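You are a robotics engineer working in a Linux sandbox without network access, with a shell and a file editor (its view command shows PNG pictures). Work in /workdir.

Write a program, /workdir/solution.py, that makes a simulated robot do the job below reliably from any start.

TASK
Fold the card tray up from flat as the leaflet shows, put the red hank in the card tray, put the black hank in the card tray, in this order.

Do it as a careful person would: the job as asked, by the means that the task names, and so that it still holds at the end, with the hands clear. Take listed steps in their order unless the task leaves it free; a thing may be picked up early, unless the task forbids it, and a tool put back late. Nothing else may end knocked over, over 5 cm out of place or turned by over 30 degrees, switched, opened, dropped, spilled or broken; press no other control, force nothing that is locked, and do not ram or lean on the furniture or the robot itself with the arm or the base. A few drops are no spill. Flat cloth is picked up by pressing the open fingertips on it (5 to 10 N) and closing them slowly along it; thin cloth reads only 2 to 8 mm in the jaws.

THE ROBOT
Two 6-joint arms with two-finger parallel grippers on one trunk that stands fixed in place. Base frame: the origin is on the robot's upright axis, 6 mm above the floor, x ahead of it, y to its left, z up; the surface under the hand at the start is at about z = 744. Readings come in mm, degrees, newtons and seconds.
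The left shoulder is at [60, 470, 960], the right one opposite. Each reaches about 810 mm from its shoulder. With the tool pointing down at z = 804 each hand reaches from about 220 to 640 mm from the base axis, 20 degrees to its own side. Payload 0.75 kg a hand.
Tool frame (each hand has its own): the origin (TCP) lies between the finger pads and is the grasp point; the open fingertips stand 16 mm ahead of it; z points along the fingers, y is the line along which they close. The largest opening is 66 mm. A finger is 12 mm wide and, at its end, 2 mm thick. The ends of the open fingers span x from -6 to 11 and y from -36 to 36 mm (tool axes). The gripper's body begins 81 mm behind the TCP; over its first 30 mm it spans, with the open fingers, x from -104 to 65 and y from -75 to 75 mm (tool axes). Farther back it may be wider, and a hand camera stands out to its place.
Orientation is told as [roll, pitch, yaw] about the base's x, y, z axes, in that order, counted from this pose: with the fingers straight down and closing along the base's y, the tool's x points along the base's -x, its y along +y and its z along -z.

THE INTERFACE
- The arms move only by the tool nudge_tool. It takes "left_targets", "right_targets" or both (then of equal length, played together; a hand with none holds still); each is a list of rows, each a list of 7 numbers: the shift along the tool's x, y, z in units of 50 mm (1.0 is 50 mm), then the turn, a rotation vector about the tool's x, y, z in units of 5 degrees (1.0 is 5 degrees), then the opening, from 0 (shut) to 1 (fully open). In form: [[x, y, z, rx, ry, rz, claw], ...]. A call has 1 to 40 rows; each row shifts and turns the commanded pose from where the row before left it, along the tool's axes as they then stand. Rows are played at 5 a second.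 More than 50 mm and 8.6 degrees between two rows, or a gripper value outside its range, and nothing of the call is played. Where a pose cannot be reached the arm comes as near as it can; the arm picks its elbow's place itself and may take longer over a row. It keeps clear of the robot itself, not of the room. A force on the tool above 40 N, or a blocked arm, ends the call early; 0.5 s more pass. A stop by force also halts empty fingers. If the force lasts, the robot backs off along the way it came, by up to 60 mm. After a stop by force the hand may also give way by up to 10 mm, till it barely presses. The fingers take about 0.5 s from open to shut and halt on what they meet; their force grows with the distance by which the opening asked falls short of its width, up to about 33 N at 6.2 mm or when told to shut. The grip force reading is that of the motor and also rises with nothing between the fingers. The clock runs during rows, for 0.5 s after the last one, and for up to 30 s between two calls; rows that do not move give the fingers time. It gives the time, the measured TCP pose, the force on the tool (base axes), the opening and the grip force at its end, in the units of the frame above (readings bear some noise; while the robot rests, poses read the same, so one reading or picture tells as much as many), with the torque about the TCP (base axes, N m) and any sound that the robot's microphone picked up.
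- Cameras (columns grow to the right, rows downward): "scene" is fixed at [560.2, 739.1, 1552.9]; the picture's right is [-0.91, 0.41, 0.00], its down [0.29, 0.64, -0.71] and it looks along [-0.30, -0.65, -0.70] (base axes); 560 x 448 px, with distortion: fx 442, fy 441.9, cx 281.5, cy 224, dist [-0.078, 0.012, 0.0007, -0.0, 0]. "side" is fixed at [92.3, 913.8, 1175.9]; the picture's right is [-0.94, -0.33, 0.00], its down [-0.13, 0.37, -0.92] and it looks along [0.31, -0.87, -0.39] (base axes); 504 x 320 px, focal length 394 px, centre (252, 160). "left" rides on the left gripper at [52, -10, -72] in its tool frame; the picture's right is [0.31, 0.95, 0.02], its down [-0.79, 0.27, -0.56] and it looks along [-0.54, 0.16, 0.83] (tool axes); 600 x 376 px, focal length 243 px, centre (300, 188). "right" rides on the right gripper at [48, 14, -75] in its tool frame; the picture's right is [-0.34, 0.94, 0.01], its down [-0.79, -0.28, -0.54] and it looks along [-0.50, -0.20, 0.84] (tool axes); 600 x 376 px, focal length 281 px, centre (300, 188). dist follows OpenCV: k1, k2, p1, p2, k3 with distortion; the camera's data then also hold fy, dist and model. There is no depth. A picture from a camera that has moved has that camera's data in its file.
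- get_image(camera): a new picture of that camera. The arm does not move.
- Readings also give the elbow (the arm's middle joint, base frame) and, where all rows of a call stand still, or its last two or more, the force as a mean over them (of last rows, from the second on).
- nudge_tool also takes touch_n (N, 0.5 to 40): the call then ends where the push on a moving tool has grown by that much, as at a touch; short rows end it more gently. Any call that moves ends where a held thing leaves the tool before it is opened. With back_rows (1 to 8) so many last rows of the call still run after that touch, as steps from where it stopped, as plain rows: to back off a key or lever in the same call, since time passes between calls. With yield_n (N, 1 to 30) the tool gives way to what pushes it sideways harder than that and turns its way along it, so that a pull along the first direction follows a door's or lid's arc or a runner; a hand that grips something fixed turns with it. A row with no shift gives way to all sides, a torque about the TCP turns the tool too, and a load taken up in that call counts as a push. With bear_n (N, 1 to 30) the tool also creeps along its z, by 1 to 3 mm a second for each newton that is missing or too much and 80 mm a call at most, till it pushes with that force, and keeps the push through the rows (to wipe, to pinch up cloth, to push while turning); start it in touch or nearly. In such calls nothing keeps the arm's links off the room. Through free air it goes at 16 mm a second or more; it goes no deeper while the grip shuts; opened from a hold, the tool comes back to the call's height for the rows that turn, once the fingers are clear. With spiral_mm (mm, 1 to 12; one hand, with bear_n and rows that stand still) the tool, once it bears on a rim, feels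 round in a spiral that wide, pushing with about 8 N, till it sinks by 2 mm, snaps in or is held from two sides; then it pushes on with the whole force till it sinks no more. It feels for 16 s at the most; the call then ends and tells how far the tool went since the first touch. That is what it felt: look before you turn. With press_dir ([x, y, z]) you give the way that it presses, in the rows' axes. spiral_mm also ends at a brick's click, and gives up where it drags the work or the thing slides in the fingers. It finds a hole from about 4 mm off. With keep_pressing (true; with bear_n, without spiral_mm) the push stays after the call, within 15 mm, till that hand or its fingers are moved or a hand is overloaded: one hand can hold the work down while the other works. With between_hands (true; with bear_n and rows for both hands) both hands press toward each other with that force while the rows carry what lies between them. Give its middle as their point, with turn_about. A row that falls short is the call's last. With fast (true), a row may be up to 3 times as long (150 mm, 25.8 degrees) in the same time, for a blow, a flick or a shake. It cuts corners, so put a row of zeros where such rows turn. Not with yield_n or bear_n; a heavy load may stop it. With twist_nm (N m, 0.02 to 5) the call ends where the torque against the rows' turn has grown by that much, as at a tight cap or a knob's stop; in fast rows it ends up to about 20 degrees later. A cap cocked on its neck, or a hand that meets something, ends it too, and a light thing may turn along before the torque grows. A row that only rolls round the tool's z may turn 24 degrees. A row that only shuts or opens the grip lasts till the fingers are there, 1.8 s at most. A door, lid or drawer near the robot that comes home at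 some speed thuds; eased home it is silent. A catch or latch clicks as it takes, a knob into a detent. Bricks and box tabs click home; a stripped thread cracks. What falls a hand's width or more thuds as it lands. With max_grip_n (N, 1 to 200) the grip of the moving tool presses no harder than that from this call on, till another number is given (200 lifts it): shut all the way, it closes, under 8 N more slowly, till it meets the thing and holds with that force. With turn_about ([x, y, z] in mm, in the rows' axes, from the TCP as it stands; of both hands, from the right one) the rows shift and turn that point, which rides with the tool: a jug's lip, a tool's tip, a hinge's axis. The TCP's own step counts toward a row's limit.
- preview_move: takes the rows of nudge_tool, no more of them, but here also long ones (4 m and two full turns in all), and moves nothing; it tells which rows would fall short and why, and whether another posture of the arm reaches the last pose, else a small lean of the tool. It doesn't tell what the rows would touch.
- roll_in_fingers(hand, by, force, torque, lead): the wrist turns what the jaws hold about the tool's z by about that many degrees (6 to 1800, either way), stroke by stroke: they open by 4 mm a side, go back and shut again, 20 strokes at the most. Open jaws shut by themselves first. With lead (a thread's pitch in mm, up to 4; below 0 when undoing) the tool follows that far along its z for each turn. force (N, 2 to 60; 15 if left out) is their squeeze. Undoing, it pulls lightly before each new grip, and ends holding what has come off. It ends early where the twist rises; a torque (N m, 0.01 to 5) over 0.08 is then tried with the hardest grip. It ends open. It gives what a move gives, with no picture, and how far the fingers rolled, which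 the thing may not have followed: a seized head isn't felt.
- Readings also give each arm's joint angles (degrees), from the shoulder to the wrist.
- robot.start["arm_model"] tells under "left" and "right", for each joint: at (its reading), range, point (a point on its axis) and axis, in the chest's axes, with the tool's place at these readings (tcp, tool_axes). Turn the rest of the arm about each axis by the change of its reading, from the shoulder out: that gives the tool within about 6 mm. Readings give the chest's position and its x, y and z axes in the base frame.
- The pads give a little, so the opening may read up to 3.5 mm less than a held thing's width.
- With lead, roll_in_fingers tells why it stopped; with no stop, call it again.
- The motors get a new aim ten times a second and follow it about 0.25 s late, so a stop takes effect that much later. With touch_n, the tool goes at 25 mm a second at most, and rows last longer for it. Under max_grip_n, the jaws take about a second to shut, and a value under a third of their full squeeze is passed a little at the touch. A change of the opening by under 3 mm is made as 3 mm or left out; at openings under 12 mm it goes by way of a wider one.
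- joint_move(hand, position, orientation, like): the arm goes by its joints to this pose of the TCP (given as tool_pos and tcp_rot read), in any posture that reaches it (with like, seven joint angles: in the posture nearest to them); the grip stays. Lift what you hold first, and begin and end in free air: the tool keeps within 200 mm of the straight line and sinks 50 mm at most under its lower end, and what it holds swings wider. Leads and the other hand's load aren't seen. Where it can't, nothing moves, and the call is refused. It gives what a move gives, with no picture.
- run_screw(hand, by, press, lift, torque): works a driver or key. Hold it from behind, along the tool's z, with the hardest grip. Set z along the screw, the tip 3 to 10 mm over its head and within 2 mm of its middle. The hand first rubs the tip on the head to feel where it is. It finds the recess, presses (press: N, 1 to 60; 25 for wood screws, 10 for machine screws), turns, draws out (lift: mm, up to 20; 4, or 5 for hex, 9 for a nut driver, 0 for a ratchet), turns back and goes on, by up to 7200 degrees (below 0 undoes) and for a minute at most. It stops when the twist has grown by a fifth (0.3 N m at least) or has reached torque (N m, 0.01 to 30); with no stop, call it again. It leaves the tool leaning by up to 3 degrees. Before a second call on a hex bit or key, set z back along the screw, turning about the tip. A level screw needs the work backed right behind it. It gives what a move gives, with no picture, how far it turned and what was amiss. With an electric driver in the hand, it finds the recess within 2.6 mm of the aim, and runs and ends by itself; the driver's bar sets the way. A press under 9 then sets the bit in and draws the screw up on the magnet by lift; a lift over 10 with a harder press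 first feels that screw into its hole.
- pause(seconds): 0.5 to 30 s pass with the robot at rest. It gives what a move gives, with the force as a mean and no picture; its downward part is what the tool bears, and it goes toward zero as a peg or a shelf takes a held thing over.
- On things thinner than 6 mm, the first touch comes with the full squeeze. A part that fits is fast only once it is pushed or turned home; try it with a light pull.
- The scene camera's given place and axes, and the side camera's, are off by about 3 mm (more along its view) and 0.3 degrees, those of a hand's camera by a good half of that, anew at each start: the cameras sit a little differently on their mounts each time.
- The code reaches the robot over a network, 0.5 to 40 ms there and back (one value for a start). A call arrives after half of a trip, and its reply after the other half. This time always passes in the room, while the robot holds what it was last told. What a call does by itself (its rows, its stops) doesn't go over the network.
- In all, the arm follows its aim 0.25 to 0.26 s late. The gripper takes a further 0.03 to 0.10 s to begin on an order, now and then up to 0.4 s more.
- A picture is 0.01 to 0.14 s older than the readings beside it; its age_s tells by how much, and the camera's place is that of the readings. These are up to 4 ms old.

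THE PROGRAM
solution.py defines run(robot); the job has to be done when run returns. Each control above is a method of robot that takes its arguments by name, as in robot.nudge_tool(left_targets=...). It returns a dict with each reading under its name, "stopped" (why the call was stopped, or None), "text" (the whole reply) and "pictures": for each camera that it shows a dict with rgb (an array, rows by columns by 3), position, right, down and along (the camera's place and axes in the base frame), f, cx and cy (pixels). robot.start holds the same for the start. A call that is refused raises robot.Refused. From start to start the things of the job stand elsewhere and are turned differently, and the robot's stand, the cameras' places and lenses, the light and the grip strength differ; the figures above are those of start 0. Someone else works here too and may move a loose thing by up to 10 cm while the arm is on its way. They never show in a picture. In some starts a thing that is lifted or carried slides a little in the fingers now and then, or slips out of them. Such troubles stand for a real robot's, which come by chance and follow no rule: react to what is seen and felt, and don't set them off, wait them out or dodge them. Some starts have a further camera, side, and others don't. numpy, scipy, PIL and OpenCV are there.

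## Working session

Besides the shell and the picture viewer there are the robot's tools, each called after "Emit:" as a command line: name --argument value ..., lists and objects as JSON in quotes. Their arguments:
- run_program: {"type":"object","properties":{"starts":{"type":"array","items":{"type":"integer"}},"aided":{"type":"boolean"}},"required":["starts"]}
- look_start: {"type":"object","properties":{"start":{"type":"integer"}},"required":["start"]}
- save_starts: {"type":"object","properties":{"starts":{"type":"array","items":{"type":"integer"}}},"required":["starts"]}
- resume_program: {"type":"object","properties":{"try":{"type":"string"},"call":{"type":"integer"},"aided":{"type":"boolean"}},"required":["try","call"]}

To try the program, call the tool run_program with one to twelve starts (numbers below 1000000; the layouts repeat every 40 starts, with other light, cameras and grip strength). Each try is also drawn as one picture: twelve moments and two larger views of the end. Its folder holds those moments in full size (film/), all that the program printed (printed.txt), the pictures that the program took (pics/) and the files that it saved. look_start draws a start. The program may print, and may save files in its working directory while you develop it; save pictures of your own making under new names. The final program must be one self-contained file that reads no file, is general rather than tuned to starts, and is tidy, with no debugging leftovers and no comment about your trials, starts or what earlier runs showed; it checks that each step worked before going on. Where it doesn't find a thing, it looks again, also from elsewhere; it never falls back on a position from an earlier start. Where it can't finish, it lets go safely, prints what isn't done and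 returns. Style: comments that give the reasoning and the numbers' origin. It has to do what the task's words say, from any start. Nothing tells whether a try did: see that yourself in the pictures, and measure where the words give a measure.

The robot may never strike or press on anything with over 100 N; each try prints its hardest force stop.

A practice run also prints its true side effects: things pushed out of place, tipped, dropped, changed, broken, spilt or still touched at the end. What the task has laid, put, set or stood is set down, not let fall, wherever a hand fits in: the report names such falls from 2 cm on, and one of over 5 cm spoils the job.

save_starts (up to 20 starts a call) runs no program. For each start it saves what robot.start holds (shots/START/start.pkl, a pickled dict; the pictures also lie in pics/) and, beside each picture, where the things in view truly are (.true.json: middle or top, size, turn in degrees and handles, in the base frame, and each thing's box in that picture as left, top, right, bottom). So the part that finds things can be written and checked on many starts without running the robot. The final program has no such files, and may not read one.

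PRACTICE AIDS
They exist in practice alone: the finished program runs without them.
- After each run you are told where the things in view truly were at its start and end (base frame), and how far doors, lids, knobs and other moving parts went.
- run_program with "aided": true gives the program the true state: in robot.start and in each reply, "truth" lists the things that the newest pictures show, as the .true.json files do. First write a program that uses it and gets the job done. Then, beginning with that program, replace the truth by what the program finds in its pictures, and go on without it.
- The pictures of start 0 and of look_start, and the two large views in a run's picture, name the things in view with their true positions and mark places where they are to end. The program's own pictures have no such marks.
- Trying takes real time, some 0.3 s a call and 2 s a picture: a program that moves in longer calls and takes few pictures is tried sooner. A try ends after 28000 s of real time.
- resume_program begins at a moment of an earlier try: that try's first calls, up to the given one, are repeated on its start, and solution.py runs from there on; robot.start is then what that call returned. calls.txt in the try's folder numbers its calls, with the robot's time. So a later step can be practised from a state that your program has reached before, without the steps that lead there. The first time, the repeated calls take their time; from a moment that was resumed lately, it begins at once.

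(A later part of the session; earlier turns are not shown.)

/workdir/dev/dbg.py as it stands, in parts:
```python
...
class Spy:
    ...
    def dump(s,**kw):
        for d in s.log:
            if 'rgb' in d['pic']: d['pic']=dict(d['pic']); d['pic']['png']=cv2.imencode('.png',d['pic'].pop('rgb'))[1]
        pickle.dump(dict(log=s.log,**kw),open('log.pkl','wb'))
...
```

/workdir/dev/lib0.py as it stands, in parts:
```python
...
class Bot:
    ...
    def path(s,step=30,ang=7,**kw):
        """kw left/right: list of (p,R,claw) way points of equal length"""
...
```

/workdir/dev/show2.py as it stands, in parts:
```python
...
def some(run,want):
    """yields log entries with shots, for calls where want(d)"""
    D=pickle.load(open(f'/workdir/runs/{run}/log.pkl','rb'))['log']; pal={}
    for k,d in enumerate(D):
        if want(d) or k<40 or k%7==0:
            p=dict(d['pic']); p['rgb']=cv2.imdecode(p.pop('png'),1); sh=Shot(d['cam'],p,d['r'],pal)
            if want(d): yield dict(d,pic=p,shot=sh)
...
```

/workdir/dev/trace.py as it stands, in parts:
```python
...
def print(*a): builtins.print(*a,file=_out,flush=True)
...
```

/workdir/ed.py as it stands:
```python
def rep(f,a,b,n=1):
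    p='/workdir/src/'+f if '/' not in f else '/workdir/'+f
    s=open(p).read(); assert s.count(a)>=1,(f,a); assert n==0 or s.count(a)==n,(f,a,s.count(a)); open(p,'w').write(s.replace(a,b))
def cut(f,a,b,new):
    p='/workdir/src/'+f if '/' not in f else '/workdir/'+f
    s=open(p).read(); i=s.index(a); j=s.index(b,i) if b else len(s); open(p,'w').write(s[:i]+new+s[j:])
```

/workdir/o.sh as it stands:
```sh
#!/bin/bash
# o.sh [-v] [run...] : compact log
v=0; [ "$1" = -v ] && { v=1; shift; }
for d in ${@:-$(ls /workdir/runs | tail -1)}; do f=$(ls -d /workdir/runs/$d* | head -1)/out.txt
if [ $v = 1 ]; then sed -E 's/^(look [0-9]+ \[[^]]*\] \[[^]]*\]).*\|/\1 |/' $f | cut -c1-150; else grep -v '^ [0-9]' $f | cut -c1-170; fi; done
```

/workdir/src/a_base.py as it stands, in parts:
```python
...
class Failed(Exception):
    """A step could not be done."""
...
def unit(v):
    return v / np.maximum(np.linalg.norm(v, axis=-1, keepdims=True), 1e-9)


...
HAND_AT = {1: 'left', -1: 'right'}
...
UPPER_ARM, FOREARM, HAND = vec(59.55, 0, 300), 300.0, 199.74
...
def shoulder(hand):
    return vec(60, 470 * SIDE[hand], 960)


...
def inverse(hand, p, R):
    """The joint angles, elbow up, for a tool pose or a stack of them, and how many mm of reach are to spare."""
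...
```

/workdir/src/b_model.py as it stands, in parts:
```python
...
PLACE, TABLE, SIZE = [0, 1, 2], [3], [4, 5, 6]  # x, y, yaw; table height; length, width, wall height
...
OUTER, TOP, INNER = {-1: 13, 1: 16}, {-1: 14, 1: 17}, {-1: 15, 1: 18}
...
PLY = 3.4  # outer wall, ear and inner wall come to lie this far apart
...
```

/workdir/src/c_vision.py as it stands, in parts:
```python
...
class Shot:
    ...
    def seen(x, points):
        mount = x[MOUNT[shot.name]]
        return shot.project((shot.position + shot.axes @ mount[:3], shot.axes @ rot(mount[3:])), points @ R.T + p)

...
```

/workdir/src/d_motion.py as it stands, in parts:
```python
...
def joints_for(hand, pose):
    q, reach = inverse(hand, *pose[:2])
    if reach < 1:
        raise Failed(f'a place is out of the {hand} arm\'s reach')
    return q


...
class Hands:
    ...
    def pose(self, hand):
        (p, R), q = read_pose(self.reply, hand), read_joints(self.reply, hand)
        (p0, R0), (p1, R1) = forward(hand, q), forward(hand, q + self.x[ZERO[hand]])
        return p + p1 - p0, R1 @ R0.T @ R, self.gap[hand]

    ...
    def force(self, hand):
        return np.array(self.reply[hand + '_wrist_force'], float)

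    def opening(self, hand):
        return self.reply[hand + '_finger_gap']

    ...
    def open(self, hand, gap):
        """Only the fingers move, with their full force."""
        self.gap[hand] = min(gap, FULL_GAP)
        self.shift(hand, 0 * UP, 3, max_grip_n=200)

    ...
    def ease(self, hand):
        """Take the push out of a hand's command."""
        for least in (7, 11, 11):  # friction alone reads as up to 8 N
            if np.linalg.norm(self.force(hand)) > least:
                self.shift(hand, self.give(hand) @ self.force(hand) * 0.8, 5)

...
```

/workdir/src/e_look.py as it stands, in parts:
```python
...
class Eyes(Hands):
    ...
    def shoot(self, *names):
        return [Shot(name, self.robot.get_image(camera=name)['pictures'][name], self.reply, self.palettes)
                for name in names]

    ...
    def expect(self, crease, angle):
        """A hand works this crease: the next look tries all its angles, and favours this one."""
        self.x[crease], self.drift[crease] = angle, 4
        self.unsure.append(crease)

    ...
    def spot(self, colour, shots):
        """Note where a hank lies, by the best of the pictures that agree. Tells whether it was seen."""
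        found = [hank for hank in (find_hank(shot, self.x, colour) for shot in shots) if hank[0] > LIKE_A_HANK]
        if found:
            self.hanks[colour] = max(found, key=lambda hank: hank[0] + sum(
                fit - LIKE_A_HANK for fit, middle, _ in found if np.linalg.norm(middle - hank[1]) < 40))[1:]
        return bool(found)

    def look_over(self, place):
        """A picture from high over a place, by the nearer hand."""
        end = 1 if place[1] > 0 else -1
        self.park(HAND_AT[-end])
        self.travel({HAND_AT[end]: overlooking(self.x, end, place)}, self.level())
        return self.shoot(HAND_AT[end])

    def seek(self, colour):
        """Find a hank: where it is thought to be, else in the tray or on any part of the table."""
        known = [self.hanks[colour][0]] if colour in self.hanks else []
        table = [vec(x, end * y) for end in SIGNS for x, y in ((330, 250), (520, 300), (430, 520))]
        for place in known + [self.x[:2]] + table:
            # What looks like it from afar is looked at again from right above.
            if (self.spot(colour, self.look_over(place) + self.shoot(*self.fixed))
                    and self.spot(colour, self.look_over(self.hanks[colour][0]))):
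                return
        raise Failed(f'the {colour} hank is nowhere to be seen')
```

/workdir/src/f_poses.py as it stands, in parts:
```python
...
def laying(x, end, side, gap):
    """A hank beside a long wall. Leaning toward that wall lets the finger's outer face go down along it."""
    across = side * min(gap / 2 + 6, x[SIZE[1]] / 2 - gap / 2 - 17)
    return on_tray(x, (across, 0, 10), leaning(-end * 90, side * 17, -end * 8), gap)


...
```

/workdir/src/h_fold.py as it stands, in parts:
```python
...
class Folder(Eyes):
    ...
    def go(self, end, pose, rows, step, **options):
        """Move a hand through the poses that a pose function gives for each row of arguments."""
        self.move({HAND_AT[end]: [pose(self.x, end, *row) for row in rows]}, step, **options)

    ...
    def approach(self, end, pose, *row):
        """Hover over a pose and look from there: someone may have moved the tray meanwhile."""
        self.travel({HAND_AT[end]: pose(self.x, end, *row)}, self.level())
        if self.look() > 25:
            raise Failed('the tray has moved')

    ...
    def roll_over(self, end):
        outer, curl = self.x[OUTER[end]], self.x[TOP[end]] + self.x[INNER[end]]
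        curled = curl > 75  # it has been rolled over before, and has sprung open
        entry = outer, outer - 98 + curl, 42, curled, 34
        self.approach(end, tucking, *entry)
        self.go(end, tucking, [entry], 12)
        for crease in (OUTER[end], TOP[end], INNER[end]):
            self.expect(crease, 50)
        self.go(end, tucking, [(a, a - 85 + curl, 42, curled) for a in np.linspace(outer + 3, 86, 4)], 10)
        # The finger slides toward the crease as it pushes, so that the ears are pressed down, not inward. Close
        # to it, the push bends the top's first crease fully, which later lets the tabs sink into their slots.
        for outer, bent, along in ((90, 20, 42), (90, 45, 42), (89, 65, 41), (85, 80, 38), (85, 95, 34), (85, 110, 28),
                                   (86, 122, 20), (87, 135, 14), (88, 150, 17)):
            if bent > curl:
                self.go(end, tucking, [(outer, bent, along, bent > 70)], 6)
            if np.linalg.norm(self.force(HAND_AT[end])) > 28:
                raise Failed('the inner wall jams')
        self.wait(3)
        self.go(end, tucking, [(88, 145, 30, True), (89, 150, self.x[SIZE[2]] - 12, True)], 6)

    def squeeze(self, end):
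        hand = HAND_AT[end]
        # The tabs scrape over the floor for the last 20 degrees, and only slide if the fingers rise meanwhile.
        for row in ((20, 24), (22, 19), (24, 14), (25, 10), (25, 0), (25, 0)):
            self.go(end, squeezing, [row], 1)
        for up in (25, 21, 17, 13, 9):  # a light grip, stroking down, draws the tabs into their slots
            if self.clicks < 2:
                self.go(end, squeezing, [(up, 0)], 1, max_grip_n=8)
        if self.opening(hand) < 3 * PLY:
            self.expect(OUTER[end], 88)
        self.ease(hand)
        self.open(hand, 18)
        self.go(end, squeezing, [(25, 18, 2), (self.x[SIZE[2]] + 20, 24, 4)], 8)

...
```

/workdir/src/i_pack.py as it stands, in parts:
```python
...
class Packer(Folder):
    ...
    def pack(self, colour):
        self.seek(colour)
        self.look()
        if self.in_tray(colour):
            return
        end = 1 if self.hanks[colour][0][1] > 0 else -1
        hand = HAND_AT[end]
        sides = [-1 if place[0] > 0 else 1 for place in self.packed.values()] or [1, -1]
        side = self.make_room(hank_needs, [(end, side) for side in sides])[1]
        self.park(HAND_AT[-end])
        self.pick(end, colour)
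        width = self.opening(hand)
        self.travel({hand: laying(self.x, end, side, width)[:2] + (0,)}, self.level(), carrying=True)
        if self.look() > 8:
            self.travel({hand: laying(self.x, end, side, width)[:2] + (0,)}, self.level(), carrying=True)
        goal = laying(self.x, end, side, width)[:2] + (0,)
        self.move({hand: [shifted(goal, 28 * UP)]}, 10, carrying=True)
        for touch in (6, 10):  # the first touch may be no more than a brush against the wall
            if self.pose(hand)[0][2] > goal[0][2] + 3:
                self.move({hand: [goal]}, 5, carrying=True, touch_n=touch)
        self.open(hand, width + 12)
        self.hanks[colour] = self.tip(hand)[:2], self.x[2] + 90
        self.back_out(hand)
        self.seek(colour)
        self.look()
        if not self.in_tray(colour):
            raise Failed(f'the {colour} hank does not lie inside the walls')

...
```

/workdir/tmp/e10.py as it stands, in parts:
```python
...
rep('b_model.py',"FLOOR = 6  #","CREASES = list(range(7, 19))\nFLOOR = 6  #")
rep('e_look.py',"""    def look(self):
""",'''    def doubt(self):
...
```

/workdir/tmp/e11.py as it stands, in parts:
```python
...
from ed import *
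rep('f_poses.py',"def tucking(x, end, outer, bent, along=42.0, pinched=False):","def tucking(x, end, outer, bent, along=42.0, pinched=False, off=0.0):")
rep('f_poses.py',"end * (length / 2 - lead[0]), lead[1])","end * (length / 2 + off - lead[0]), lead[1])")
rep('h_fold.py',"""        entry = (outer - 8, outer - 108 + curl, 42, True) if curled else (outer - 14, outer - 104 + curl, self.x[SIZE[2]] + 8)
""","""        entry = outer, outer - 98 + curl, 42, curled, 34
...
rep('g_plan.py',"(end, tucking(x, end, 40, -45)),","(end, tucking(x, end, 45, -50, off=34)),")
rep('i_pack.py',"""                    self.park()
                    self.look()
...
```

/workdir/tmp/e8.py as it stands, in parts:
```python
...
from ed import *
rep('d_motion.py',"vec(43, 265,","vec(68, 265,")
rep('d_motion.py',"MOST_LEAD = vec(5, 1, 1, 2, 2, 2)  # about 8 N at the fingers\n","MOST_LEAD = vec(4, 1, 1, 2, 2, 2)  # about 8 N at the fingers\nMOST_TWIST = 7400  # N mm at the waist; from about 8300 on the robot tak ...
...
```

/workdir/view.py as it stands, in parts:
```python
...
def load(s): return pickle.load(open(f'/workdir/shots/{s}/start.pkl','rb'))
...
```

```bash
cd /workdir && bash o.sh -v 056_start29 | awk '/== close_end/{c++} c>=1' | head -150 | cut -c1-140
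```

```text
== close_end[-1] call 344 t=538 real=554
room tuck_needs (-1,) [39]
look 349 [0.99] [335 -72 3] |338,-73 y3
 350 l holdi[-27 41 20] e[-1 -0 3] [-28 41 9] f[1 -1 1] g0.0 
 351 l bear [-30 43 2] f[0 1 19] g0.0 
 352 l bear [-30 43 2] f[-1 -0 21] g0.0 |338,-74 y3
look 357 [0.92] [336 -71 3] |338,-74 y3
 358 r right[-1 21] e[1 -2 -0] [-74 -47 41] f[0 0 2] g30.0 
 359 r right[-1 0] e[-4 2 -0] [-58 -43 41] f[-4 -3 1] g30.2 F87 lf84 rf84
 360 r right[-1 0] e[-1 1 -1] [-55 -44 40] f[-1 2 1] g30.2 F90 lf87 rf87
 362 r right[-1 14] e[5 -2 4] [-62 -47 45] f[2 3 -2] g30.0 F86 lf83 rf83
look 367 [0.93] [336 -72 3] |339,-74 y3
 368 r tucki[48 -50 42 0 34] e[1 0 -2] [11 -234 54] f[1 1 2] g59.9 
 369 r tucki[86 1 42 0] e[3 0 4] [13 -131 92] f[-4 -3 8] g60.3 F84 B83 lf82 lb81 rf87 rb87 Ro74 Rt14 Ri14
 370 r tucki[90 20 42 0] e[-1 -4 -5] [9 -116 82] f[-1 -1 1] g60.1 F83 B82 rf84 rb83 Ro57 Rt2 Ri0
 371 r tucki[90 45 42 0] e[1 -1 0] [11 -97 77] f[-4 -2 2] g60.1 rf86 rb86 Ro70
 372 r tucki[89 65 41 0] e[1 0 1] [11 -87 66] f[-3 -3 4] g60.1 rf87 rb87 Ro76
 373 r tucki[85 80 38 1] e[-3 -0 -2] [7 -85 52] f[0 -1 2] g51.1 rf88 rb88 Ro81
 374 r tucki[85 95 34 1] e[-0 -0 -1] [10 -86 47] f[-4 -4 2] g43.5 Ro83
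 375 r tucki[85 110 28 1] e[1 -0 0] [11 -90 45] f[-3 -4 1] g35.3 Ro82
 376 r tucki[86 122 20 1] e[0 -0 0] [10 -93 44] f[3 0 -2] g26.5 Ro83
 377 r tucki[87 135 14 1] e[0 -0 0] [10 -95 44] f[1 -2 -1] g21.0 Ro84 Rt0 Ri-1
 378 r tucki[88 150 17 1] e[0 -1 -0] [11 -95 41] f[-3 -3 1] g17.5 rf89 rb89 Ro85
 380 r tucki[89 150 41 1] e[2 0 2] [12 -87 24] f[-4 -5 9] g28.6 Ro89 Rt-1 Ri-2
 381 r squee[20 24] e[3 2 4] [14 -88 24] f[2 0 12] g25.6 rf90 rb90 Rt-2 Ri-4
 382 r squee[22 19] e[3 -2 2] [14 -95 24] f[6 0 5] g19.0 rf88 rb88 Ro84 Rt1 Ri-1
 383 r squee[24 14] e[3 -1 -0] [13 -96 24] f[0 -6 12] g15.0 Ri0
 384 r squee[25 10] e[3 1 -1] [13 -96 24] f[5 -1 8] g11.3 rf89 rb89 Ro88 Rt-2 Ri-3
 385 r squee[25 0] e[2 -0 -1] [13 -97 24] f[8 0 6] g4.9 rf90 rb90 Ro90 Rt-3 Ri-5
 386 r squee[25 0] e[2 -0 -1] [13 -97 24] f[10 2 4] g4.9 Ri-4
 387 r squee[25 0] e[-1 -1 -1] [9 -98 24] f[9 1 4] g5.6 Rt-2 Ri-3 |337,-74 y3
 388 r squee[21 0] e[-2 -1 3] [9 -98 24] f[2 -5 8] g5.6 Rt-1 |337,-75 y3
 389 r squee[17 0] e[-2 -1 7] [9 -98 24] f[-7 -13 23] g5.6 |337,-74 y3
   >> 390 ['stopped in row 7 (right hand): the force on the tool passed its limit at 40 N (the readings are from after the stop); the comman
 390 r squee[13 0] e[-1 -1 11] [10 -98 24] f[-4 -4 8] g5.5 
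While trying to close the right end: stopped in row 7 (right hand): the force on the tool passed its limit at 40 N (the readings are from af
== let_go() call 390 t=606 real=628
 391 l shift [-30 44 3] f[-0 -1 -1] g0.0 
 394 r shift [10 -98 24] f[-1 -0 -0] g19.6 rf87 rb86 Ro74 Rt4 Ri2 |337,-65 y3
look 401 [0.97] [340 -93 -1] |342,-94 y-1
== close_end[-1] call 401 t=621 real=647
room tuck_needs (-1,) [39]
look 406 [0.96] [339 -94 -1] |342,-94 y-1
 407 l holdi[-27 41 20] e[1 -0 -1] [-26 41 5] f[-0 -0 1] g0.0 
 408 l bear [-27 41 2] f[-0 3 21] g0.0 
 409 l bear [-27 41 2] f[-2 3 23] g0.0 
look 414 [0.92] [339 -93 -1] |342,-94 y-1
 415 r right[-1 20] e[0 -1 -0] [-74 -46 41] f[0 1 0] g30.2 
 416 r right[-1 0] e[-2 2 0] [-56 -43 42] f[-3 -4 1] g30.5 F89 lf86 rf86 Ro50
 417 r right[-1 0] e[-1 1 -0] [-55 -44 41] f[-2 2 1] g30.7 F90 lf87 rf88
 419 r right[-1 14] e[5 -2 2] [-63 -47 44] f[2 2 -2] g30.2 F86 lf83 rf84
look 424 [0.88] [340 -92 -1] |342,-94 y-1
 425 r right[1 21] e[0 0 -0] [75 -45 41] f[1 1 1] g30.2 
 426 r right[1 0] e[3 -0 1] [57 -45 42] f[5 2 -1] g30.5 B87 lb84 rb84
 427 r right[1 0] e[0 -1 1] [54 -46 42] f[4 1 -3] g30.5 B89 lb86 rb86
 429 r right[1 14] e[-2 3 -1] [65 -42 40] f[-3 -2 1] g30.2 B85 lb82 rb83 |342,-95 y-1
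look 434 [0.89] [340 -93 -0] |342,-95 y-1
 435 r tucki[50 -37 42 0 34] e[-1 1 -2] [9 -225 63] f[1 1 2] g60.3 
 436 r tucki[86 12 42 0] e[2 -1 1] [12 -124 89] f[-2 -2 1] g60.3 F85 B84 lf82 rb84 Ro55
 437 r tucki[90 20 42 0] e[-0 -1 0] [10 -113 87] f[-2 -2 2] g60.3 lb81 rf85 Ro60
 438 r tucki[90 45 42 0] e[2 -1 0] [12 -97 77] f[-2 -2 2] g60.3 F84 B83 rf86 rb86 Ro70
 439 r tucki[89 65 41 0] e[1 -1 1] [11 -88 66] f[-3 -4 6] g60.3 rf87 rb87 Ro74
 440 r tucki[85 80 38 1] e[-1 1 -1] [9 -84 53] f[2 -2 2] g51.0 rf89 rb88 Ro84
 441 r tucki[85 95 34 1] e[-1 0 -1] [9 -85 48] f[-1 -2 -2] g44.0 
 442 r tucki[85 110 28 1] e[1 0 1] [11 -89 46] f[-3 -4 1] g34.6 
 443 r tucki[86 122 20 1] e[1 -0 1] [11 -93 45] f[3 1 -1] g26.7 rf88 Ro83
 444 r tucki[87 135 14 1] e[0 -0 1] [10 -95 45] f[2 -1 -2] g20.9 rf89 rb89 Ro84 Rt-1 Ri-2
 445 r tucki[88 150 17 1] e[0 -0 -1] [10 -95 40] f[-2 -5 1] g17.2 Ro86 Rt0 Ri-1
 447 r tucki[89 150 41 1] e[1 0 3] [11 -87 24] f[-4 -6 7] g28.6 Ro88 Rt-1 Ri-2
 448 r squee[20 24] e[2 2 4] [12 -88 24] f[-2 -4 19] g23.9 rf90 rb90 Ro90 Rt-4 Ri-5
 449 r squee[22 19] e[3 2 2] [13 -90 24] f[3 -0 17] g21.4 Ri-6
 450 r squee[24 14] e[3 -1 -0] [13 -96 24] f[-0 -4 14] g15.1 rf89 rb89 Ro85 Rt0 Ri-2
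 451 r squee[25 10] e[2 -1 -1] [13 -98 24] f[3 -4 14] g10.6 Ro86 Rt-1 Ri-3
 452 r squee[25 0] e[2 -1 -1] [13 -97 24] f[4 -2 4] g4.9 rf90 rb90 Ro90 Rt-4 Ri-5
 453 r squee[25 0] e[2 -1 -1] [13 -97 24] f[7 1 2] g4.9 
 454 r squee[25 0] e[2 -1 -1] [12 -98 24] f[10 2 4] g5.7 Ro89
 455 r squee[21 0] e[1 -1 3] [11 -98 24] f[8 -1 4] g5.7 Ro90
 456 r squee[17 0] e[-1 -1 7] [10 -98 24] f[-2 -8 21] g5.5 Rt-2 Ri-4
   >> 457 ['stopped in row 11 (right hand): the force on the tool passed its limit at 40 N (the readings are from after the stop); the comma
 457 r squee[13 0] e[-1 -1 11] [10 -98 24] f[-5 -4 9] g5.5 
While trying to close the right end: stopped in row 11 (right hand): the force on the tool passed its limit at 40 N (the readings are from a
== let_go() call 457 t=701 real=737
 458 l shift [-26 41 3] f[-1 1 -1] g0.0 
 461 r shift [9 -98 25] f[-1 -0 0] g19.6 rf87 rb87 Ro74 Rt4 Ri2 |341,-85 y-1
look 468 [0.97] [351 -121 -8] |354,-122 y-8
== close_end[-1] call 468 t=717 real=756
== draw[-1 -1 343 -51 4] call 468 t=717 real=757
look 474 [0.98] [351 -121 -8] |354,-122 y-8
 475 r pinch[-1 0] e[0 0 0] [-71 -35 30] f[0 0 1] g1.8 F82 |356,-123 y-7
 476 r pinch[-1 0] e[3 -1 0] [-68 -36 30] f[-2 -4 4] g2.0 lb80 rb81 Lo45 Ro50 |353,-55 y3
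 477 r pinch[-1 40 -20] e[-1 2 2] [-78 -33 76] f[1 1 -2] g40.7 
look 482 [0.96] [350 -54 3] |353,-55 y3
room tuck_needs (-1,) [39]
look 487 [0.99] [350 -54 3] |353,-55 y3
 488 l holdi[-27 41 20] e[2 -3 1] [-26 38 7] f[-1 3 2] g0.0 
 489 l bear [-26 37 2] f[-1 5 22] g0.0 
 490 l bear [-26 37 2] f[-1 2 20] g0.0 
look 495 [0.92] [350 -53 3] |353,-55 y3
 496 r right[-1 21] e[1 -1 1] [-73 -46 43] f[0 -0 1] g29.7 
 497 r right[-1 0] e[-4 2 -1] [-58 -43 41] f[-3 -2 0] g30.0 F88 lf84 rf85
 498 r right[-1 0] e[-0 2 -0] [-54 -43 41] f[-1 3 -2] g30.0 F92 lf88 rf89
 500 r right[-1 14] e[5 -3 2] [-63 -48 43] f[2 3 -2] g29.7 F86 lf83 rf84
look 505 [0.89] [350 -53 3] |353,-55 y3
 506 r right[1 20] e[0 -1 0] [75 -46 42] f[1 1 2] g29.7 
 507 r right[1 0] e[2 -0 -0] [56 -45 41] f[5 3 -2] g30.0 B87 lb84 rb85
 508 r right[1 0] e[0 -0 -0] [54 -45 41] f[6 4 -2] g30.0 B89 lb86 rb86
 510 r right[1 14] e[-3 3 1] [64 -42 43] f[-4 -2 1] g29.7 B85 lb82 rb83
look 515 [0.92] [350 -54 3] |353,-55 y3
 516 r tucki[51 -44 42 0 34] e[-2 0 -1] [8 -228 61] f[2 1 1] g59.6 
 517 r tucki[86 4 42 0] e[2 -3 0] [12 -132 89] f[-2 -2 1] g59.6 F84 B83 lf82 lb81 rf89 rb89 Ro85 Rt5 Ri3
 518 r tucki[90 20 42 0] e[2 -2 -0] [12 -115 86] f[-3 -3 1] g59.5 rf90 rb90 Ro90 Rt9 Ri7
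 519 r tucki[90 45 42 0] e[2 -3 1] [12 -98 78] f[-1 -4 2] g59.5 Rt24 Ri13
 520 r tucki[89 65 41 0] e[2 2 0] [12 -85 65] f[-2 -3 2] g59.6 Rt46
 521 r tucki[85 80 38 1] e[-4 4 1] [7 -80 55] f[1 0 4] g51.0 Rt58 Ri12
 522 r tucki[85 95 34 1] e[-4 3 0] [6 -83 49] f[-2 -1 4] g43.8 B84 Rt73
 523 r tucki[85 110 28 1] e[-2 3 1] [8 -85 46] f[-4 -1 4] g35.6 Rt85
 524 r tucki[86 122 20 1] e[-1 1 1] [9 -91 46] f[2 4 2] g27.3 F85 B85 lb82 rf89 rb89 Ro86 Rt95 Ri9
 525 r tucki[87 135 14 1] e[-0 1 2] [10 -93 46] f[-1 2 4] g21.7 F86 B86 Ro87 Rt96
 526 r tucki[88 150 17 1] e[1 1 1] [11 -93 43] f[-8 -1 11] g18.2 lf83 lb83 rf90 rb90 Ro88 Rt99 Ri36
 528 r tucki[89 150 41 1] e[4 -5 -3] [14 -92 19] f[-1 -1 4] g30.2 Ro89 Rt98 Ri59
 529 r squee[20 24] e[2 -1 -1] [12 -91 19] f[1 1 0] g23.9 Ri62
 530 r squee[22 19] e[-0 1 -3] [10 -91 19] f[5 7 -7] g21.1 Rt96 Ri65 |352,-56 y3
 531 r squee[24 14] e[-3 -1 -3] [7 -96 21] f[3 7 -10] g15.5 Rt76 Ri94 |351,-57 y2
 532 r squee[25 10] e[-3 -1 -3] [7 -98 22] f[2 4 -10] g11.1 Ro90 Rt70 Ri107
 533 r squee[25 0] e[-3 -1 0] [7 -98 25] f[-2 2 -10] g8.5 Ri110 |351,-58 y2 t1
 534 r squee[25 0] e[-2 -1 1] [8 -98 26] f[1 3 -8] g8.5 Ri111 |351,-57 y2 t1
 535 r squee[25 0] e[-1 -1 2] [9 -98 27] f[-1 3 -8] g8.4 Rt69 |352,-57 y2 t1
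 536 r squee[21 0] e[1 -1 1] [10 -98 22] f[-3 -1 -1] g8.4 Rt70 Ri110 |353,-57 y3
 537 r squee[17 0] e[1 -0 5] [11 -97 22] f[-8 -5 13] g8.4 
   >> 538 ['heard: click, click']
 538 r squee[13 0] e[5 -1 1] [15 -98 14] f[-3 -4 9] g9.2 F87 B87 lf84 lb84 Rt80 Ri100
 539 r shift [15 -98 14] f[-3 -2 3] g9.0 
 540 r shift [16 -100 14] f[0 -1 1] g18.1 Ri99
 541 r squee[73 24 4] e[4 1 3] [14 -93 76] f[-0 -1 -2] g23.9 
look 546 [0.95] [350 -55 3] |353,-57 y3
 547 l shift [-25 39 4] f[-2 3 2] g0.0 
look 553 [0.99] [351 -55 3] |353,-57 y3
 554 r seati[5] e[2 0 0] [12 -95 59] f[1 0 1] g0.0 
 555 r bear [10 -95 55] f[-0 -0 14] g0.0 Rt84 Ri96
 556 r shift [10 -96 58] f[-3 -3 1] g0.0 
== close_end[1] call 557 t=846 real=890
room tuck_needs (1,) [29]
look 562 [0.89] [350 -53 3] |353,-57 y3
 563 r holdi[-27 -41 20] e[0 -2 0] [-27 -43 6] f[1 0 2] g0.0 
 564 r bear [-29 -44 2] f[-0 -2 21] g0.0 F88
 565 r bear [-29 -44 2] f[-0 -1 21] g0.0 B88
look 570 [0.97] [349 -54 2] |353,-57 y3
 571 l tucki[47 -51 42 0 34] e[1 -2 1] [11 234 56] f[-0 1 0] g59.6 
 572 l tucki[86 1 42 0] e[2 0 3] [12 131 91] f[-3 2 1] g59.6 lf86 lb86 Lo53
 573 l tucki[90 20 42 0] e[1 1 1] [11 113 87] f[-2 3 1] g59.8 lf87 lb87 Lo62
```

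```bash
cd /workdir && for d in runs/056_*; do echo $d; grep -E "squee\[(25|21|17|13|9) 0\]|click" $d/out.txt | sed -E 's/^ ([0-9]+) . squee\[([0-9]+) 0\] e\[[^]]*\] \[[-0-9]+ [-0-9]+ ([0-9]+)\] (f\[[^]]*\]) (g[0-9.]+).*/\2>\3 \4 \5;/; s/.*click.*/CLICK/' | tr '\n' ' '; echo; done; for s in 5 1 13 33; do echo start$s; bash o.sh -v 056_start$s | awk '/== pack/{c++} c>=1' | cut -c1-130 | head -42; done 2>/dev/null | head -120
```

```text
runs/056_start1
25>22 f[-7 -3 8] g8.0; 25>22 f[-8 -2 5] g8.0; 25>22 f[-8 -3 2] g8.8; 21>22 f[-8 -3 8] g8.8; CLICK 17>19 f[-7 -4 10] g9.1; 25>23 f[0 -6 -1] g8.4; 25>26 f[-0 -3 -7] g8.4; 25>25 f[1 -4 -4] g8.8; 21>23 f[-4 3 4] g8.8; CLICK 17>21 f[-5 4 9] g8.8; 
runs/056_start13
25>20 f[2 6 -4] g8.5; 25>23 f[0 2 -9] g8.5; 25>25 f[-1 3 -8] g8.5; 21>29 f[1 5 -7] g8.5; 17>20 f[0 2 1] g8.3; 13>20 f[-1 -3 14] g8.3; 9>19 f[-6 -8 25] g8.5; CLICK 25>22 f[-5 4 5] g8.2; 25>22 f[-6 2 -1] g8.2; 25>22 f[-4 2 0] g8.8; 21>22 f[-7 3 0] g8.8; 17>21 f[-6 2 7] g8.8; CLICK 13>14 f[-4 0 8] g9.4; 
runs/056_start17
25>27 f[-2 3 -9] g8.4; 25>29 f[-2 2 -10] g8.4; 25>28 f[2 5 -6] g8.9; 21>23 f[3 5 -7] g8.9; 17>19 f[-1 1 5] g8.9; CLICK 13>18 f[-3 -1 12] g9.1; 25>27 f[-1 -1 -8] g8.6; 25>31 f[2 -0 -7] g8.6; 25>27 f[3 -3 -6] g8.6; 21>21 f[3 -2 -6] g8.6; 17>20 f[1 4 5] g8.6; 13>20 f[-1 8 18] g8.9; CLICK 9>8 f[1 7 10] g9.1; 
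runs/056_start24
25>17 f[2 -1 -7] g8.5; 25>25 f[-0 -3 -10] g8.5; 25>27 f[1 -3 -8] g8.6; 21>19 f[2 -3 -4] g8.5; 17>17 f[2 -4 -5] g8.5; 13>16 f[-3 -9 7] g8.5; 9>16 f[-8 -13 22] g8.5; CLICK 25>23 f[0 -5 2] g14.6; 25>24 f[-1 -4 1] g8.5; 25>24 f[-5 -1 -1] g9.0; 21>24 f[-11 8 6] g9.0; CLICK 17>20 f[-9 5 13] g9.4; 
runs/056_start29
25>24 f[8 0 6] g4.9; 25>24 f[10 2 4] g4.9; 25>24 f[9 1 4] g5.6; 21>24 f[2 -5 8] g5.6; 17>24 f[-7 -13 23] g5.6; 13>24 f[-4 -4 8] g5.5; 25>24 f[4 -2 4] g4.9; 25>24 f[7 1 2] g4.9; 25>24 f[10 2 4] g5.7; 21>24 f[8 -1 4] g5.7; 17>24 f[-2 -8 21] g5.5; 13>24 f[-5 -4 9] g5.5; 25>25 f[-2 2 -10] g8.5; 25>26 f[1 3 -8] g8.5; 25>27 f[-1 3 -8] g8.4; 21>22 f[-3 -1 -1] g8.4; 17>22 f[-8 -5 13] g8.4; CLICK 13>14 f[-3 -4 9] g9.2; 25>24 f[0 7 1] g4.8; 25>24 f[4 2 1] g4.8; 25>24 f[4 -0 -0] g5.5; 21>24 f[3 4 11] g5.5; 17>24 f[-3 11 23] g5.6; 13>24 f[-2 3 7] g5.5; 25>25 f[1 -6 -4] g8.5; 25>25 f[-1 -5 -4] g8.5; 25>25 f[-4 -0 -9] g8.5; 21>27 f[-2 -2 -5] g8.4; 17>25 f[-5 4 12] g8.5; CLICK 13>23 f[-8 6 24] g8.7; 
runs/056_start33
25>24 f[-1 3 -8] g8.7; 25>27 f[-3 -1 -6] g8.7; 25>24 f[-0 2 -6] g8.7; 21>23 f[-0 2 -1] g8.7; CLICK 17>22 f[-5 -4 12] g9.0; 25>25 f[-5 -2 -7] g8.7; 25>25 f[-1 -6 -8] g8.7; 25>25 f[-1 -4 -8] g8.7; 21>25 f[-5 -1 1] g8.7; 17>24 f[-9 4 15] g8.7; CLICK 13>14 f[-4 1 10] g9.2; 
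runs/056_start37
25>26 f[-0 4 -8] g8.3; 25>29 f[-5 -1 -9] g8.3; 25>30 f[2 5 -6] g9.0; 21>22 f[4 7 -1] g8.8; 17>22 f[0 3 7] g8.8; CLICK 13>19 f[0 1 12] g9.0; 25>26 f[5 -10 -10] g8.3; 25>26 f[5 -11 -9] g8.3; 25>25 f[4 -11 -9] g8.8; 21>22 f[5 -10 -9] g8.8; 17>22 f[1 -7 -2] g8.8; 13>21 f[-9 4 8] g9.2; CLICK 9>12 f[-1 -3 7] g9.2; 
runs/056_start5
25>25 f[-1 9 -9] g8.6; 25>27 f[-1 5 -9] g8.6; 25>29 f[-1 6 -8] g8.7; 21>24 f[-1 4 -5] g8.6; 17>22 f[-3 2 14] g8.6; CLICK 13>20 f[-2 -0 20] g8.8; 25>24 f[-0 -4 -10] g8.6; 25>28 f[-1 -2 -8] g8.6; 25>30 f[-1 -1 -8] g8.6; 21>23 f[-3 2 5] g8.6; 17>23 f[-1 2 12] g8.6; CLICK 13>19 f[-3 5 19] g8.8; 
start5
== pack('red',) call 449 t=721 real=760
spot 454 red ('[469 380]', 41) ('[472 378 767]', 43.0, 0)
spot 457 red ('[468 379]', 42) ('[472 378 767]', 43.0, 0)
look 461 [0.99] [374 11 -2] |379,11 y-1
room hank_needs (1, 1) [47]
== pick(1, 'red') call 462 t=733 real=769
spot 464 red ('[467 382]', 42) ('[472 378 767]', 43.0, 0)
 467 l shift [81 373 3] f[-1 0 1] g47.0 
look 471 [0.98] [374 11 -2] |379,11 y-1
 475 l shift [29 1 16] f[-1 3 1] g59.0 
spot 481 red ('[404 9]', 90) ('[406 13 770]', 90.0, 0)
spot 484 red ('[405 9]', 90) ('[406 13 770]', 90.0, 0)
look 488 [0.99] [373 11 -2] |379,11 y-1
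== pack('black',) call 488 t=765 real=792
spot 493 black ('[570 -271]', 46) ('[569 -275 767]', 47.0, 0)
spot 496 black ('[568 -273]', 47) ('[569 -275 767]', 47.0, 0)
look 500 [0.93] [374 11 -2] |379,11 y-1
room hank_needs (-1, -1) [22]
== pick(-1, 'black') call 501 t=778 real=801
spot 503 black ('[564 -275]', 44) ('[569 -275 767]', 47.0, 0)
 506 r shift [197 -280 3] f[-2 -1 1] g47.1 
look 511 [0.91] [373 11 -2] |379,11 y-1
 515 r shift [-30 1 29] f[1 1 0] g59.1 
spot 521 black ('[342 12]', 91) ('[350 9 770]', 90.0, 0)
spot 524 black ('[345 4]', 89) ('[350 9 770]', 90.0, 0)
look 528 [0.99] [373 10 -2] |379,11 y-1
END call 529 t=826 real=833 F89 B89 lf90 lb90 rf90 rb90 Lo90 Lt84 Li96 Ro90 Rt84 Ri96 |379,11 y-1
start1
== pack('red',) call 494 t=757 real=798
spot 499 red ('[564 336]', 7) ('[561 336 766]', 7.0, 0)
spot 502 red ('[562 335]', 6) ('[561 336 766]', 7.0, 0)
look 506 [0.99] [400 -57 11] |402,-58 y11
room hank_needs (1, 1) [6]
== pick(1, 'red') call 507 t=769 real=807
spot 509 red ('[557 336]', 7) ('[561 336 766]', 7.0, 0)
 512 l shift [227 354 6] f[0 -1 3] g42.0 
look 516 [0.97] [400 -56 11] |402,-58 y11
 520 l shift [29 -4 24] f[-2 6 -0] g53.9 
spot 526 red ('[430 -45]', 102) ('[429 -50 769]', 103.0, 0)
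spot 529 red ('[431 -45]', 101) ('[429 -50 769]', 103.0, 0)
look 533 [0.94] [400 -56 11] |402,-58 y11
== pack('black',) call 533 t=807 real=832
spot 538 black ('[390 -393]', 133) ('[392 -393 766]', 134.0, 0)
spot 541 black ('[395 -393]', 137) ('[392 -393 766]', 134.0, 0)
look 545 [0.94] [401 -56 11] |402,-58 y11
room hank_needs (-1, -1) [34]
== pick(-1, 'black') call 546 t=818 real=840
spot 548 black ('[397 -395]', 131) ('[392 -393 766]', 134.0, 0)
 551 r shift [-71 -331 3] f[-0 1 0] g42.0 
look 555 [0.95] [400 -57 11] |402,-58 y11
 559 r shift [-25 2 17] f[2 2 0] g54.2 
spot 565 black ('[378 -55]', 105) ('[378 -57 769]', 103.0, 0)
spot 568 black False ('[378 -57 769]', 103.0, 0)
spot 573 black ('[377 -55]', 105) ('[378 -57 769]', 103.0, 0)
spot 576 black False ('[378 -57 769]', 103.0, 0)
spot 581 black ('[378 -55]', 105) ('[378 -57 769]', 103.0, 0)
spot 584 black False ('[378 -57 769]', 103.0, 0)
spot 589 black ('[378 -55]', 105) ('[378 -57 769]', 103.0, 0)
spot 592 black False ('[378 -57 769]', 103.0, 0)
spot 597 black ('[378 -55]', 105) ('[378 -57 769]', 103.0, 0)
spot 600 black False ('[378 -57 769]', 103.0, 0)
spot 605 black ('[378 -55]', 104) ('[378 -57 769]', 103.0, 0)
spot 608 black False ('[378 -57 769]', 103.0, 0)
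spot 613 black ('[378 -55]', 104) ('[378 -57 769]', 103.0, 0)
spot 616 black False ('[378 -57 769]', 103.0, 0)
spot 621 black ('[377 -54]', 104) ('[378 -57 769]', 103.0, 0)
spot 624 black False ('[378 -57 769]', 103.0, 0)
While trying to put the black hank in: the black hank is nowhere to be seen
== let_go() call 624 t=924 real=904
look 633 [0.94] [400 -57 11] |402,-58 y11
start13
== pack('red',) call 468 t=744 real=813
spot 473 red ('[355 405]', 97) ('[352 407 756]', 98.0, 0)
spot 476 red ('[356 403]', 96) ('[352 407 756]', 98.0, 0)
look 480 [0.98] [386 22 -7] |391,23 y-6
room hank_needs (1, 1) [46]
== pick(1, 'red') call 481 t=756 real=822
spot 483 red ('[355 405]', 97) ('[352 407 756]', 98.0, 0)
 486 l shift [-72 375 6] f[-1 0 4] g42.2 
look 491 [0.99] [387 21 -7] |391,23 y-6
 495 l shift [28 -0 15] f[-2 3 1] g54.2 
spot 501 red ('[418 17]', 85) ('[417 22 759]', 86.0, 0)
spot 504 red ('[418 16]', 85) ('[417 22 759]', 86.0, 0)
look 508 [0.99] [387 20 -7] |391,23 y-6
== pack('black',) call 508 t=792 real=849
spot 513 black ('[454 -418]', 123) ('[459 -416 756]', 123.0, 0)
spot 516 black ('[453 -418]', 123) ('[459 -416 756]', 123.0, 0)
look 520 [0.99] [386 21 -7] |391,23 y-6
room hank_needs (-1, -1) [14]
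== pick(-1, 'black') call 521 t=803 real=858
spot 523 black ('[452 -421]', 120) ('[459 -416 756]', 123.0, 0)
 526 r shift [117 -428 5] f[-2 -1 3] g42.2 
look 530 [0.99] [386 21 -7] |391,23 y-6
 534 r shift [-30 -1 23] f[-1 -1 2] g54.0 
While trying to put the black hank in: a place is out of the right arm's reach
== let_go() call 535 t=828 real=876
 539 r shift [6 -2 108] f[-4 -5 0] g54.1 
look 545 [0.99] [387 22 -7] |391,23 y-6
== pack('black',) call 545 t=841 real=883
spot 550 black ('[361 13]', 87) ('[364 22 759]', 85.0, 0)
spot 553 black ('[358 19]', 84) ('[364 22 759]', 85.0, 0)
look 557 [0.99] [387 20 -7] |391,23 y-6
END call 558 t=852 real=891 F89 B89 lf90 lb90 rf90 rb90 Lo90 Lt84 Li96 Ro90 Rt83 Ri97 |391,23 y-6
start33
== pack('red',) call 447 t=708 real=765
spot 452 red ('[317 314]', 104) ('[316 317 752]', 105.0, 0)
spot 455 red ('[320 314]', 105) ('[316 317 752]', 105.0, 0)
look 459 [0.99] [350 -5 -1] |349,-3 y-1
room hank_needs (1, 1) [44]
== pick(1, 'red') call 460 t=720 real=774
spot 462 red ('[318 317]', 105) ('[316 317 752]', 105.0, 0)
 465 l shift [-39 320 5] f[-1 1 6] g43.4 
look 470 [0.76] [350 -5 -1] |349,-3 y-1
 474 l shift [29 -1 15] f[-0 -0 1] g55.4 
spot 480 red ('[380 2]', 88) ('[376 0 755]', 90.0, 0)
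spot 483 red ('[379 -6]', 91) ('[376 0 755]', 90.0, 0)
look 487 [0.97] [350 -5 -1] |349,-3 y-1
== pack('black',) call 487 t=766 real=805
spot 492 black ('[326 -420]', 124) ('[325 -417 752]', 133.0, 0)
```

```bash
cd /workdir && for s in 5 13 1; do awk '/== pack/{c++} c>=1' runs/056_start$s/out.txt | grep -E ">>|shift" | cut -c1-200; done; sed -n '505,517p' runs/056_start5/calls.txt | cut -c1-260; cat runs/056_start5/printed.txt | tail -5; ls runs/056_start5 runs/056_start5/film
```

```text
 467 l shift [81 373 3] f[-1 0 1] g47.0 
 475 l shift [29 1 16] f[-1 3 1] g59.0 
 506 r shift [197 -280 3] f[-2 -1 1] g47.1 
 515 r shift [-30 1 29] f[1 1 0] g59.1 
 486 l shift [-72 375 6] f[-1 0 4] g42.2 
 495 l shift [28 -0 15] f[-2 3 1] g54.2 
 526 r shift [117 -428 5] f[-2 -1 3] g42.2 
 534 r shift [-30 -1 23] f[-1 -1 2] g54.0 
 539 r shift [6 -2 108] f[-4 -5 0] g54.1 
 512 l shift [227 354 6] f[0 -1 3] g42.0 
 520 l shift [29 -4 24] f[-2 6 -0] g53.9 
 551 r shift [-71 -331 3] f[-0 1 0] g42.0 
 559 r shift [-25 2 17] f[2 2 0] g54.2 
505 789.8 s nudge_tool
506 791.6 s nudge_tool
507 800.1 s nudge_tool
508 802.9 s nudge_tool
509 802.9 s get_image
510 803.0 s get_image
511 803.0 s get_image
512 804.6 s nudge_tool
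513 805.8 s nudge_tool
514 807.3 s nudge_tool
515 809.1 s nudge_tool
516 810.9 s nudge_tool
517 816.0 s nudge_tool
runs/056_start5:
calls.txt
film
film.png
log.pkl
out.txt
pics
printed.txt
snaps.pkl
solution.py

runs/056_start5/film:
00_0s.png
01_82s.png
02_159s.png
03_275s.png
04_380s.png
05_444s.png
06_550s.png
07_640s.png
08_709s.png
09_762s.png
10_775s.png
11_826s.png
```

```bash
cd /workdir && cat > tmp/hl.py <<'EOF'
import pickle,sys,glob,re,numpy as np
for d in sorted(glob.glob('/workdir/runs/'+sys.argv[1]+'*')):
    D=pickle.load(open(d+'/log.pkl','rb'))['log']; seen=set()
    rel=re.findall(r' (\d+) . shift (\[[^]]*\]) (f\[[^]]*\]) g(5\d\.\d|6[0-4]\.\d)',open(d+'/out.txt').read().split('== pack',1)[1])
    for e in D:
        for h,c in(('left','red'),('right','black')):
            t=e['T'].get(c+' hank')
            if t and t['centre'][2]>e['x'][3]+50 and c not in seen and e['cam'] in('side',):
                seen.add(c); print(d[-8:],e['n'],c,np.round(np.array(t['centre'])-e['r'][h+'_tool_pos']),t['yaw'],'tilt',t['tilt'],t['size'],np.round(e['r'][h+'_tcp_rot']),e['r'][h+'_wrist_force'],np.round(e['x'][4:7]),[r[1] for r in rel if 0<int(r[0])-e['n']<12])
EOF
python tmp/hl.py 056
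```

```text
6_start1 515 red [ 1.  5. -9.] 101.0 tilt 18 [119.0, 43.0, 24.0] [ 15.  -9. -77.] [-5.0, 7.6, -1.5] [213. 137.  53.] ['[29 -4 24]']
6_start1 554 black [-3.  2. -6.] 104.0 tilt 19 [119.0, 43.0, 24.0] [ 17.  -7. 100.] [-4.4, -3.7, -1.0] [213. 137.  53.] ['[-25 2 17]']
_start13 490 red [ -1.  -8. -11.] -95.0 tilt 19 [120.0, 43.0, 25.0] [ 14.  -8. -93.] [-2.4, 2.5, -0.4] [221. 143.  62.] ['[28 -0 15]']
_start13 529 black [  2. -14.   1.] 86.0 tilt 21 [120.0, 43.0, 25.0] [12. -8. 86.] [-3.4, -5.2, -0.8] [221. 143.  62.] ['[-30 -1 23]', '[6 -2 108]']
_start17 507 red [ 4.  5. -9.] 98.0 tilt 19 [121.0, 43.0, 24.0] [ 14. -10. -81.] [-1.2, 1.7, -0.7] [237. 153.  59.] ['[30 -1 13]']
_start17 547 black [ -4.   1. -14.] -81.0 tilt 19 [121.0, 43.0, 24.0] [21. -9. 95.] [-3.5, -4.4, 0.3] [237. 153.  59.] ['[-26 2 20]']
_start24 618 red [ -2.   8. -11.] 99.0 tilt 17 [139.0, 50.0, 26.0] [ 20.  -3. -86.] [-3.8, 4.7, -1.5] [212. 149.  56.] ['[30 -3 17]']
_start24 657 black [ -2.  -2. -16.] 99.0 tilt 20 [139.0, 50.0, 26.0] [ 21. -12.  93.] [-5.2, -4.5, -0.5] [212. 149.  56.] ['[-33 -2 24]']
_start29 681 red [  4.   2. -13.] -88.0 tilt 18 [122.0, 44.0, 23.0] [ 14. -10. -85.] [-2.5, 5.7, -1.6] [201. 135.  53.] ['[27 0 14]']
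_start29 722 black [-0. -6. -8.] 93.0 tilt 21 [122.0, 44.0, 23.0] [16. -7. 92.] [-4.0, -3.3, 0.1] [201. 135.  53.] ['[-29 1 21]']
_start33 469 red [-1.  1. -9.] -91.0 tilt 18 [122.0, 44.0, 24.0] [ 18.  -5. -92.] [-2.7, 4.2, -0.2] [223. 141.  63.] ['[29 -1 15]']
_start33 508 black [ -3.  -4. -14.] -91.0 tilt 18 [122.0, 44.0, 24.0] [18. -9. 89.] [-2.9, -4.2, 0.4] [223. 141.  63.] ['[-31 2 21]']
_start37 578 red [-0. -1. -5.] -88.0 tilt 18 [130.0, 47.0, 23.0] [ 16.  -6. -87.] [-4.5, 4.8, -1.2] [197. 149.  54.] ['[29 2 16]']
_start37 632 black [-8.  4. -9.] 85.0 tilt 18 [130.0, 47.0, 23.0] [18. -6. 89.] [-6.4, -5.5, 0.7] [197. 149.  54.] ['[-30 1 14]']
6_start5 470 red [  6.  14. -11.] -92.0 tilt 19 [132.0, 48.0, 26.0] [ 19. -10. -92.] [-2.5, 2.4, -0.7] [224. 139.  60.] ['[29 1 16]']
6_start5 510 black [ 1. -7. -5.] 91.0 tilt 20 [132.0, 48.0, 26.0] [17. -8. 88.] [-4.4, -5.6, -1.4] [224. 139.  60.] ['[-30 1 29]']
```

```bash
cd /workdir && cat > tmp/e1.py <<'EOF'
import sys; sys.path.insert(0,'/workdir')
from ed import *
# 1 roll-over
cut('h_fold.py',"        entry = outer, outer - 98 + curl, 42, curled, 34","            if np.linalg.norm(self.force(HAND_AT[end])) > 28",
"""        # The fingertip stays 12 mm inside the hem, and twice as far while the flap's angle is uncertain.
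        most = min(42, self.x[SIZE[2]] - 15)
        first = most if curled else self.x[SIZE[2]] - 26
        entry = outer, outer - 98 + curl, first, curled, 38
        self.approach(end, tucking, *entry)
        self.go(end, tucking, [entry], 12)
        for crease in (OUTER[end], TOP[end], INNER[end]):
            self.expect(crease, 50)
        self.go(end, tucking, [(a, a - 85 + curl, first, curled) for a in np.linspace(outer + 3, 86, 4)], 10)
        # The finger slides toward the crease as it pushes, so that the ears are pressed down, not inward. Close
        # to it, the push bends the top's first crease fully, which later lets the tabs sink into their slots.
        for outer, bent, along in ((90, 20, first + 5), (90, 45, 42), (89, 65, 41), (85, 80, 38), (85, 95, 34),
                                   (85, 110, 28), (86, 122, 20), (87, 135, 14), (88, 150, 17)):
            if bent > curl:
                self.go(end, tucking, [(outer, bent, min(along, most), bent > 70)], 6)
""")
cut('h_fold.py',"        for up in (25, 21, 17, 13, 9):","        self.ease(hand)\n        self.open(hand, 18)",
"""        doubled = self.opening(hand) > 2 * PLY  # else the inner wall is not between the fingers
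        for up in (25, 21, 17, 13, 9):  # a light grip, stroking down, draws the tabs into their slots
            if doubled and self.clicks < 2 and self.force(hand)[2] < 22:
                self.go(end, squeezing, [(up, 0)], 1, max_grip_n=8)
        if not doubled:
            self.x[[TOP[end], INNER[end]]] = 0
        elif self.opening(hand) < 3 * PLY:
            self.expect(OUTER[end], 88)
""")
# 2 laying
rep('f_poses.py',"across = side * min(gap / 2 + 6, x[SIZE[1]] / 2 - gap / 2 - 17)","across = side * min(gap / 2 + 14, x[SIZE[1]] / 2 - gap / 2 - 13)  # the other finger needs 20 mm between the hanks")
rep('i_pack.py',"self.open(hand, width + 12)","self.open(hand, width + 10)")
# 3 reach
rep('d_motion.py',"""    q, reach = inverse(hand, *pose[:2])
    if reach < 1:
        raise Failed(f'a place is out of the {hand} arm\\'s reach')
    return q
""","""    \"\"\"The joint angles for a pose, or for the nearest one if it lies just out of reach.\"\"\"
    p, R, _ = pose
    lacking = max(0, 1 - inverse(hand, p, R)[1])
    if lacking > 12:
        raise Failed(f'a place is out of the {hand} arm\\'s reach')
    return inverse(hand, p + lacking * unit(shoulder(hand) - p + HAND * R[:, 2]), R)[0]
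""")
# 4 seek
rep('e_look.py',"""            # What looks like it from afar is looked at again from right above.
            if (self.spot(colour, self.look_over(place) + self.shoot(*self.fixed))
                    and self.spot(colour, self.look_over(self.hanks[colour][0]))):
                return
""","""            if self.spot(colour, self.look_over(place) + self.shoot(*self.fixed)):
                seen = self.hanks[colour][0]  # what looks like it from afar is looked at again from right above
                if np.linalg.norm(seen - place) < 40 or self.spot(colour, self.look_over(seen)):
                    return
""")
EOF
python tmp/e1.py; cat dev/off.py | head -30; cat > tmp/hk3.py <<'EOF'
__name__='x'
exec(open('/workdir/dev/show2.py').read())
import glob,os
S=[]
for r in sorted(glob.glob('/workdir/runs/056*')):
    r=os.path.basename(r); n0=int(re.search(r'== pack.* call (\d+)',open(f'/workdir/runs/{r}/out.txt').read()).group(1))
    for d in some(r,lambda d:n0<d['n']<n0+84):
        sh=d['shot']; t=d['T'].get('black hank')
        if t and t['centre'][2]<d['x'][3]+25 and (d['cam'] in('right','scene')):
            S.append(dict(tag=f"{r[9:]}:{d['n']}",pic=dict(d['pic'],rgb=cv2.imencode('.png',d['pic']['rgb'])[1]),r=d['r'],x=d['x'],t=t,cam=d['cam'],light=np.float16(sh.light),black=np.packbits(sh.cord['black'])))
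pickle.dump(S,open('tmp/hk3.pkl','wb')); print(len(S))
EOF
python tmp/hk3.py
```

```text
import sys,glob,pickle,time
sys.path.insert(0,'/workdir')
from view import load,truth,save,sheet
for _f in sorted(glob.glob('/workdir/src/*.py')): exec(compile(open(_f).read(),_f,'exec'))
np.set_printoptions(precision=1,suppress=True,linewidth=200)
NAMES={'front wall':7,'back wall':8,'right front ear':9,'left front ear':10,'right back ear':11,'left back ear':12,'right outer wall':13,'right wall top':14,'right inner wall':15,'left outer wall':16,'left wall top':17,'left inner wall':18}
def x_true(T):
    x=np.zeros(UNKNOWNS); c=T['card tray']; x[:4]=*c['centre'][:2],(c['yaw']+180)%180-90,c['foot_top_z'][0]; x[4:6]=c['size'][:2]
    P=lambda n:np.array(T['card tray '+n]['pivot'])
    hs=[np.linalg.norm(P(e+' wall top')-P(e+' outer wall')) for e in SIDE if f'card tray {e} wall top' in T and f'card tray {e} outer wall' in T]
    x[6]=np.mean(hs) if hs else .27*x[4]
    for n,i in NAMES.items():
        if 'card tray '+n in T: x[i]=T['card tray '+n]['now']
    return x
def overlay(shot,rgb,x,k=1,col=(0,0,255)):
    im=cv2.resize(rgb,None,fx=k,fy=k,interpolation=cv2.INTER_CUBIC); cam=shot.camera(x)
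    for c,n in folded(x).values():
        if ((c-cam[0])@cam[1][:,2]).min()>10: cv2.polylines(im,[np.round(((shot.project(cam,c+n*1.5)+.5)*k-.5)*8).astype(np.int32)],True,col,1,cv2.LINE_AA,3)
    return im
def runlog(run):
    D=pickle.load(open(glob.glob(f'/workdir/runs/{run}*/log.pkl')[0] if '_' not in str(run) else f'/workdir/runs/{run}/log.pkl','rb'))['log']
    for d in D:
        if 'png' in d['pic']: d['pic']['rgb']=cv2.imdecode(d['pic'].pop('png'),1)
    return D
156
```

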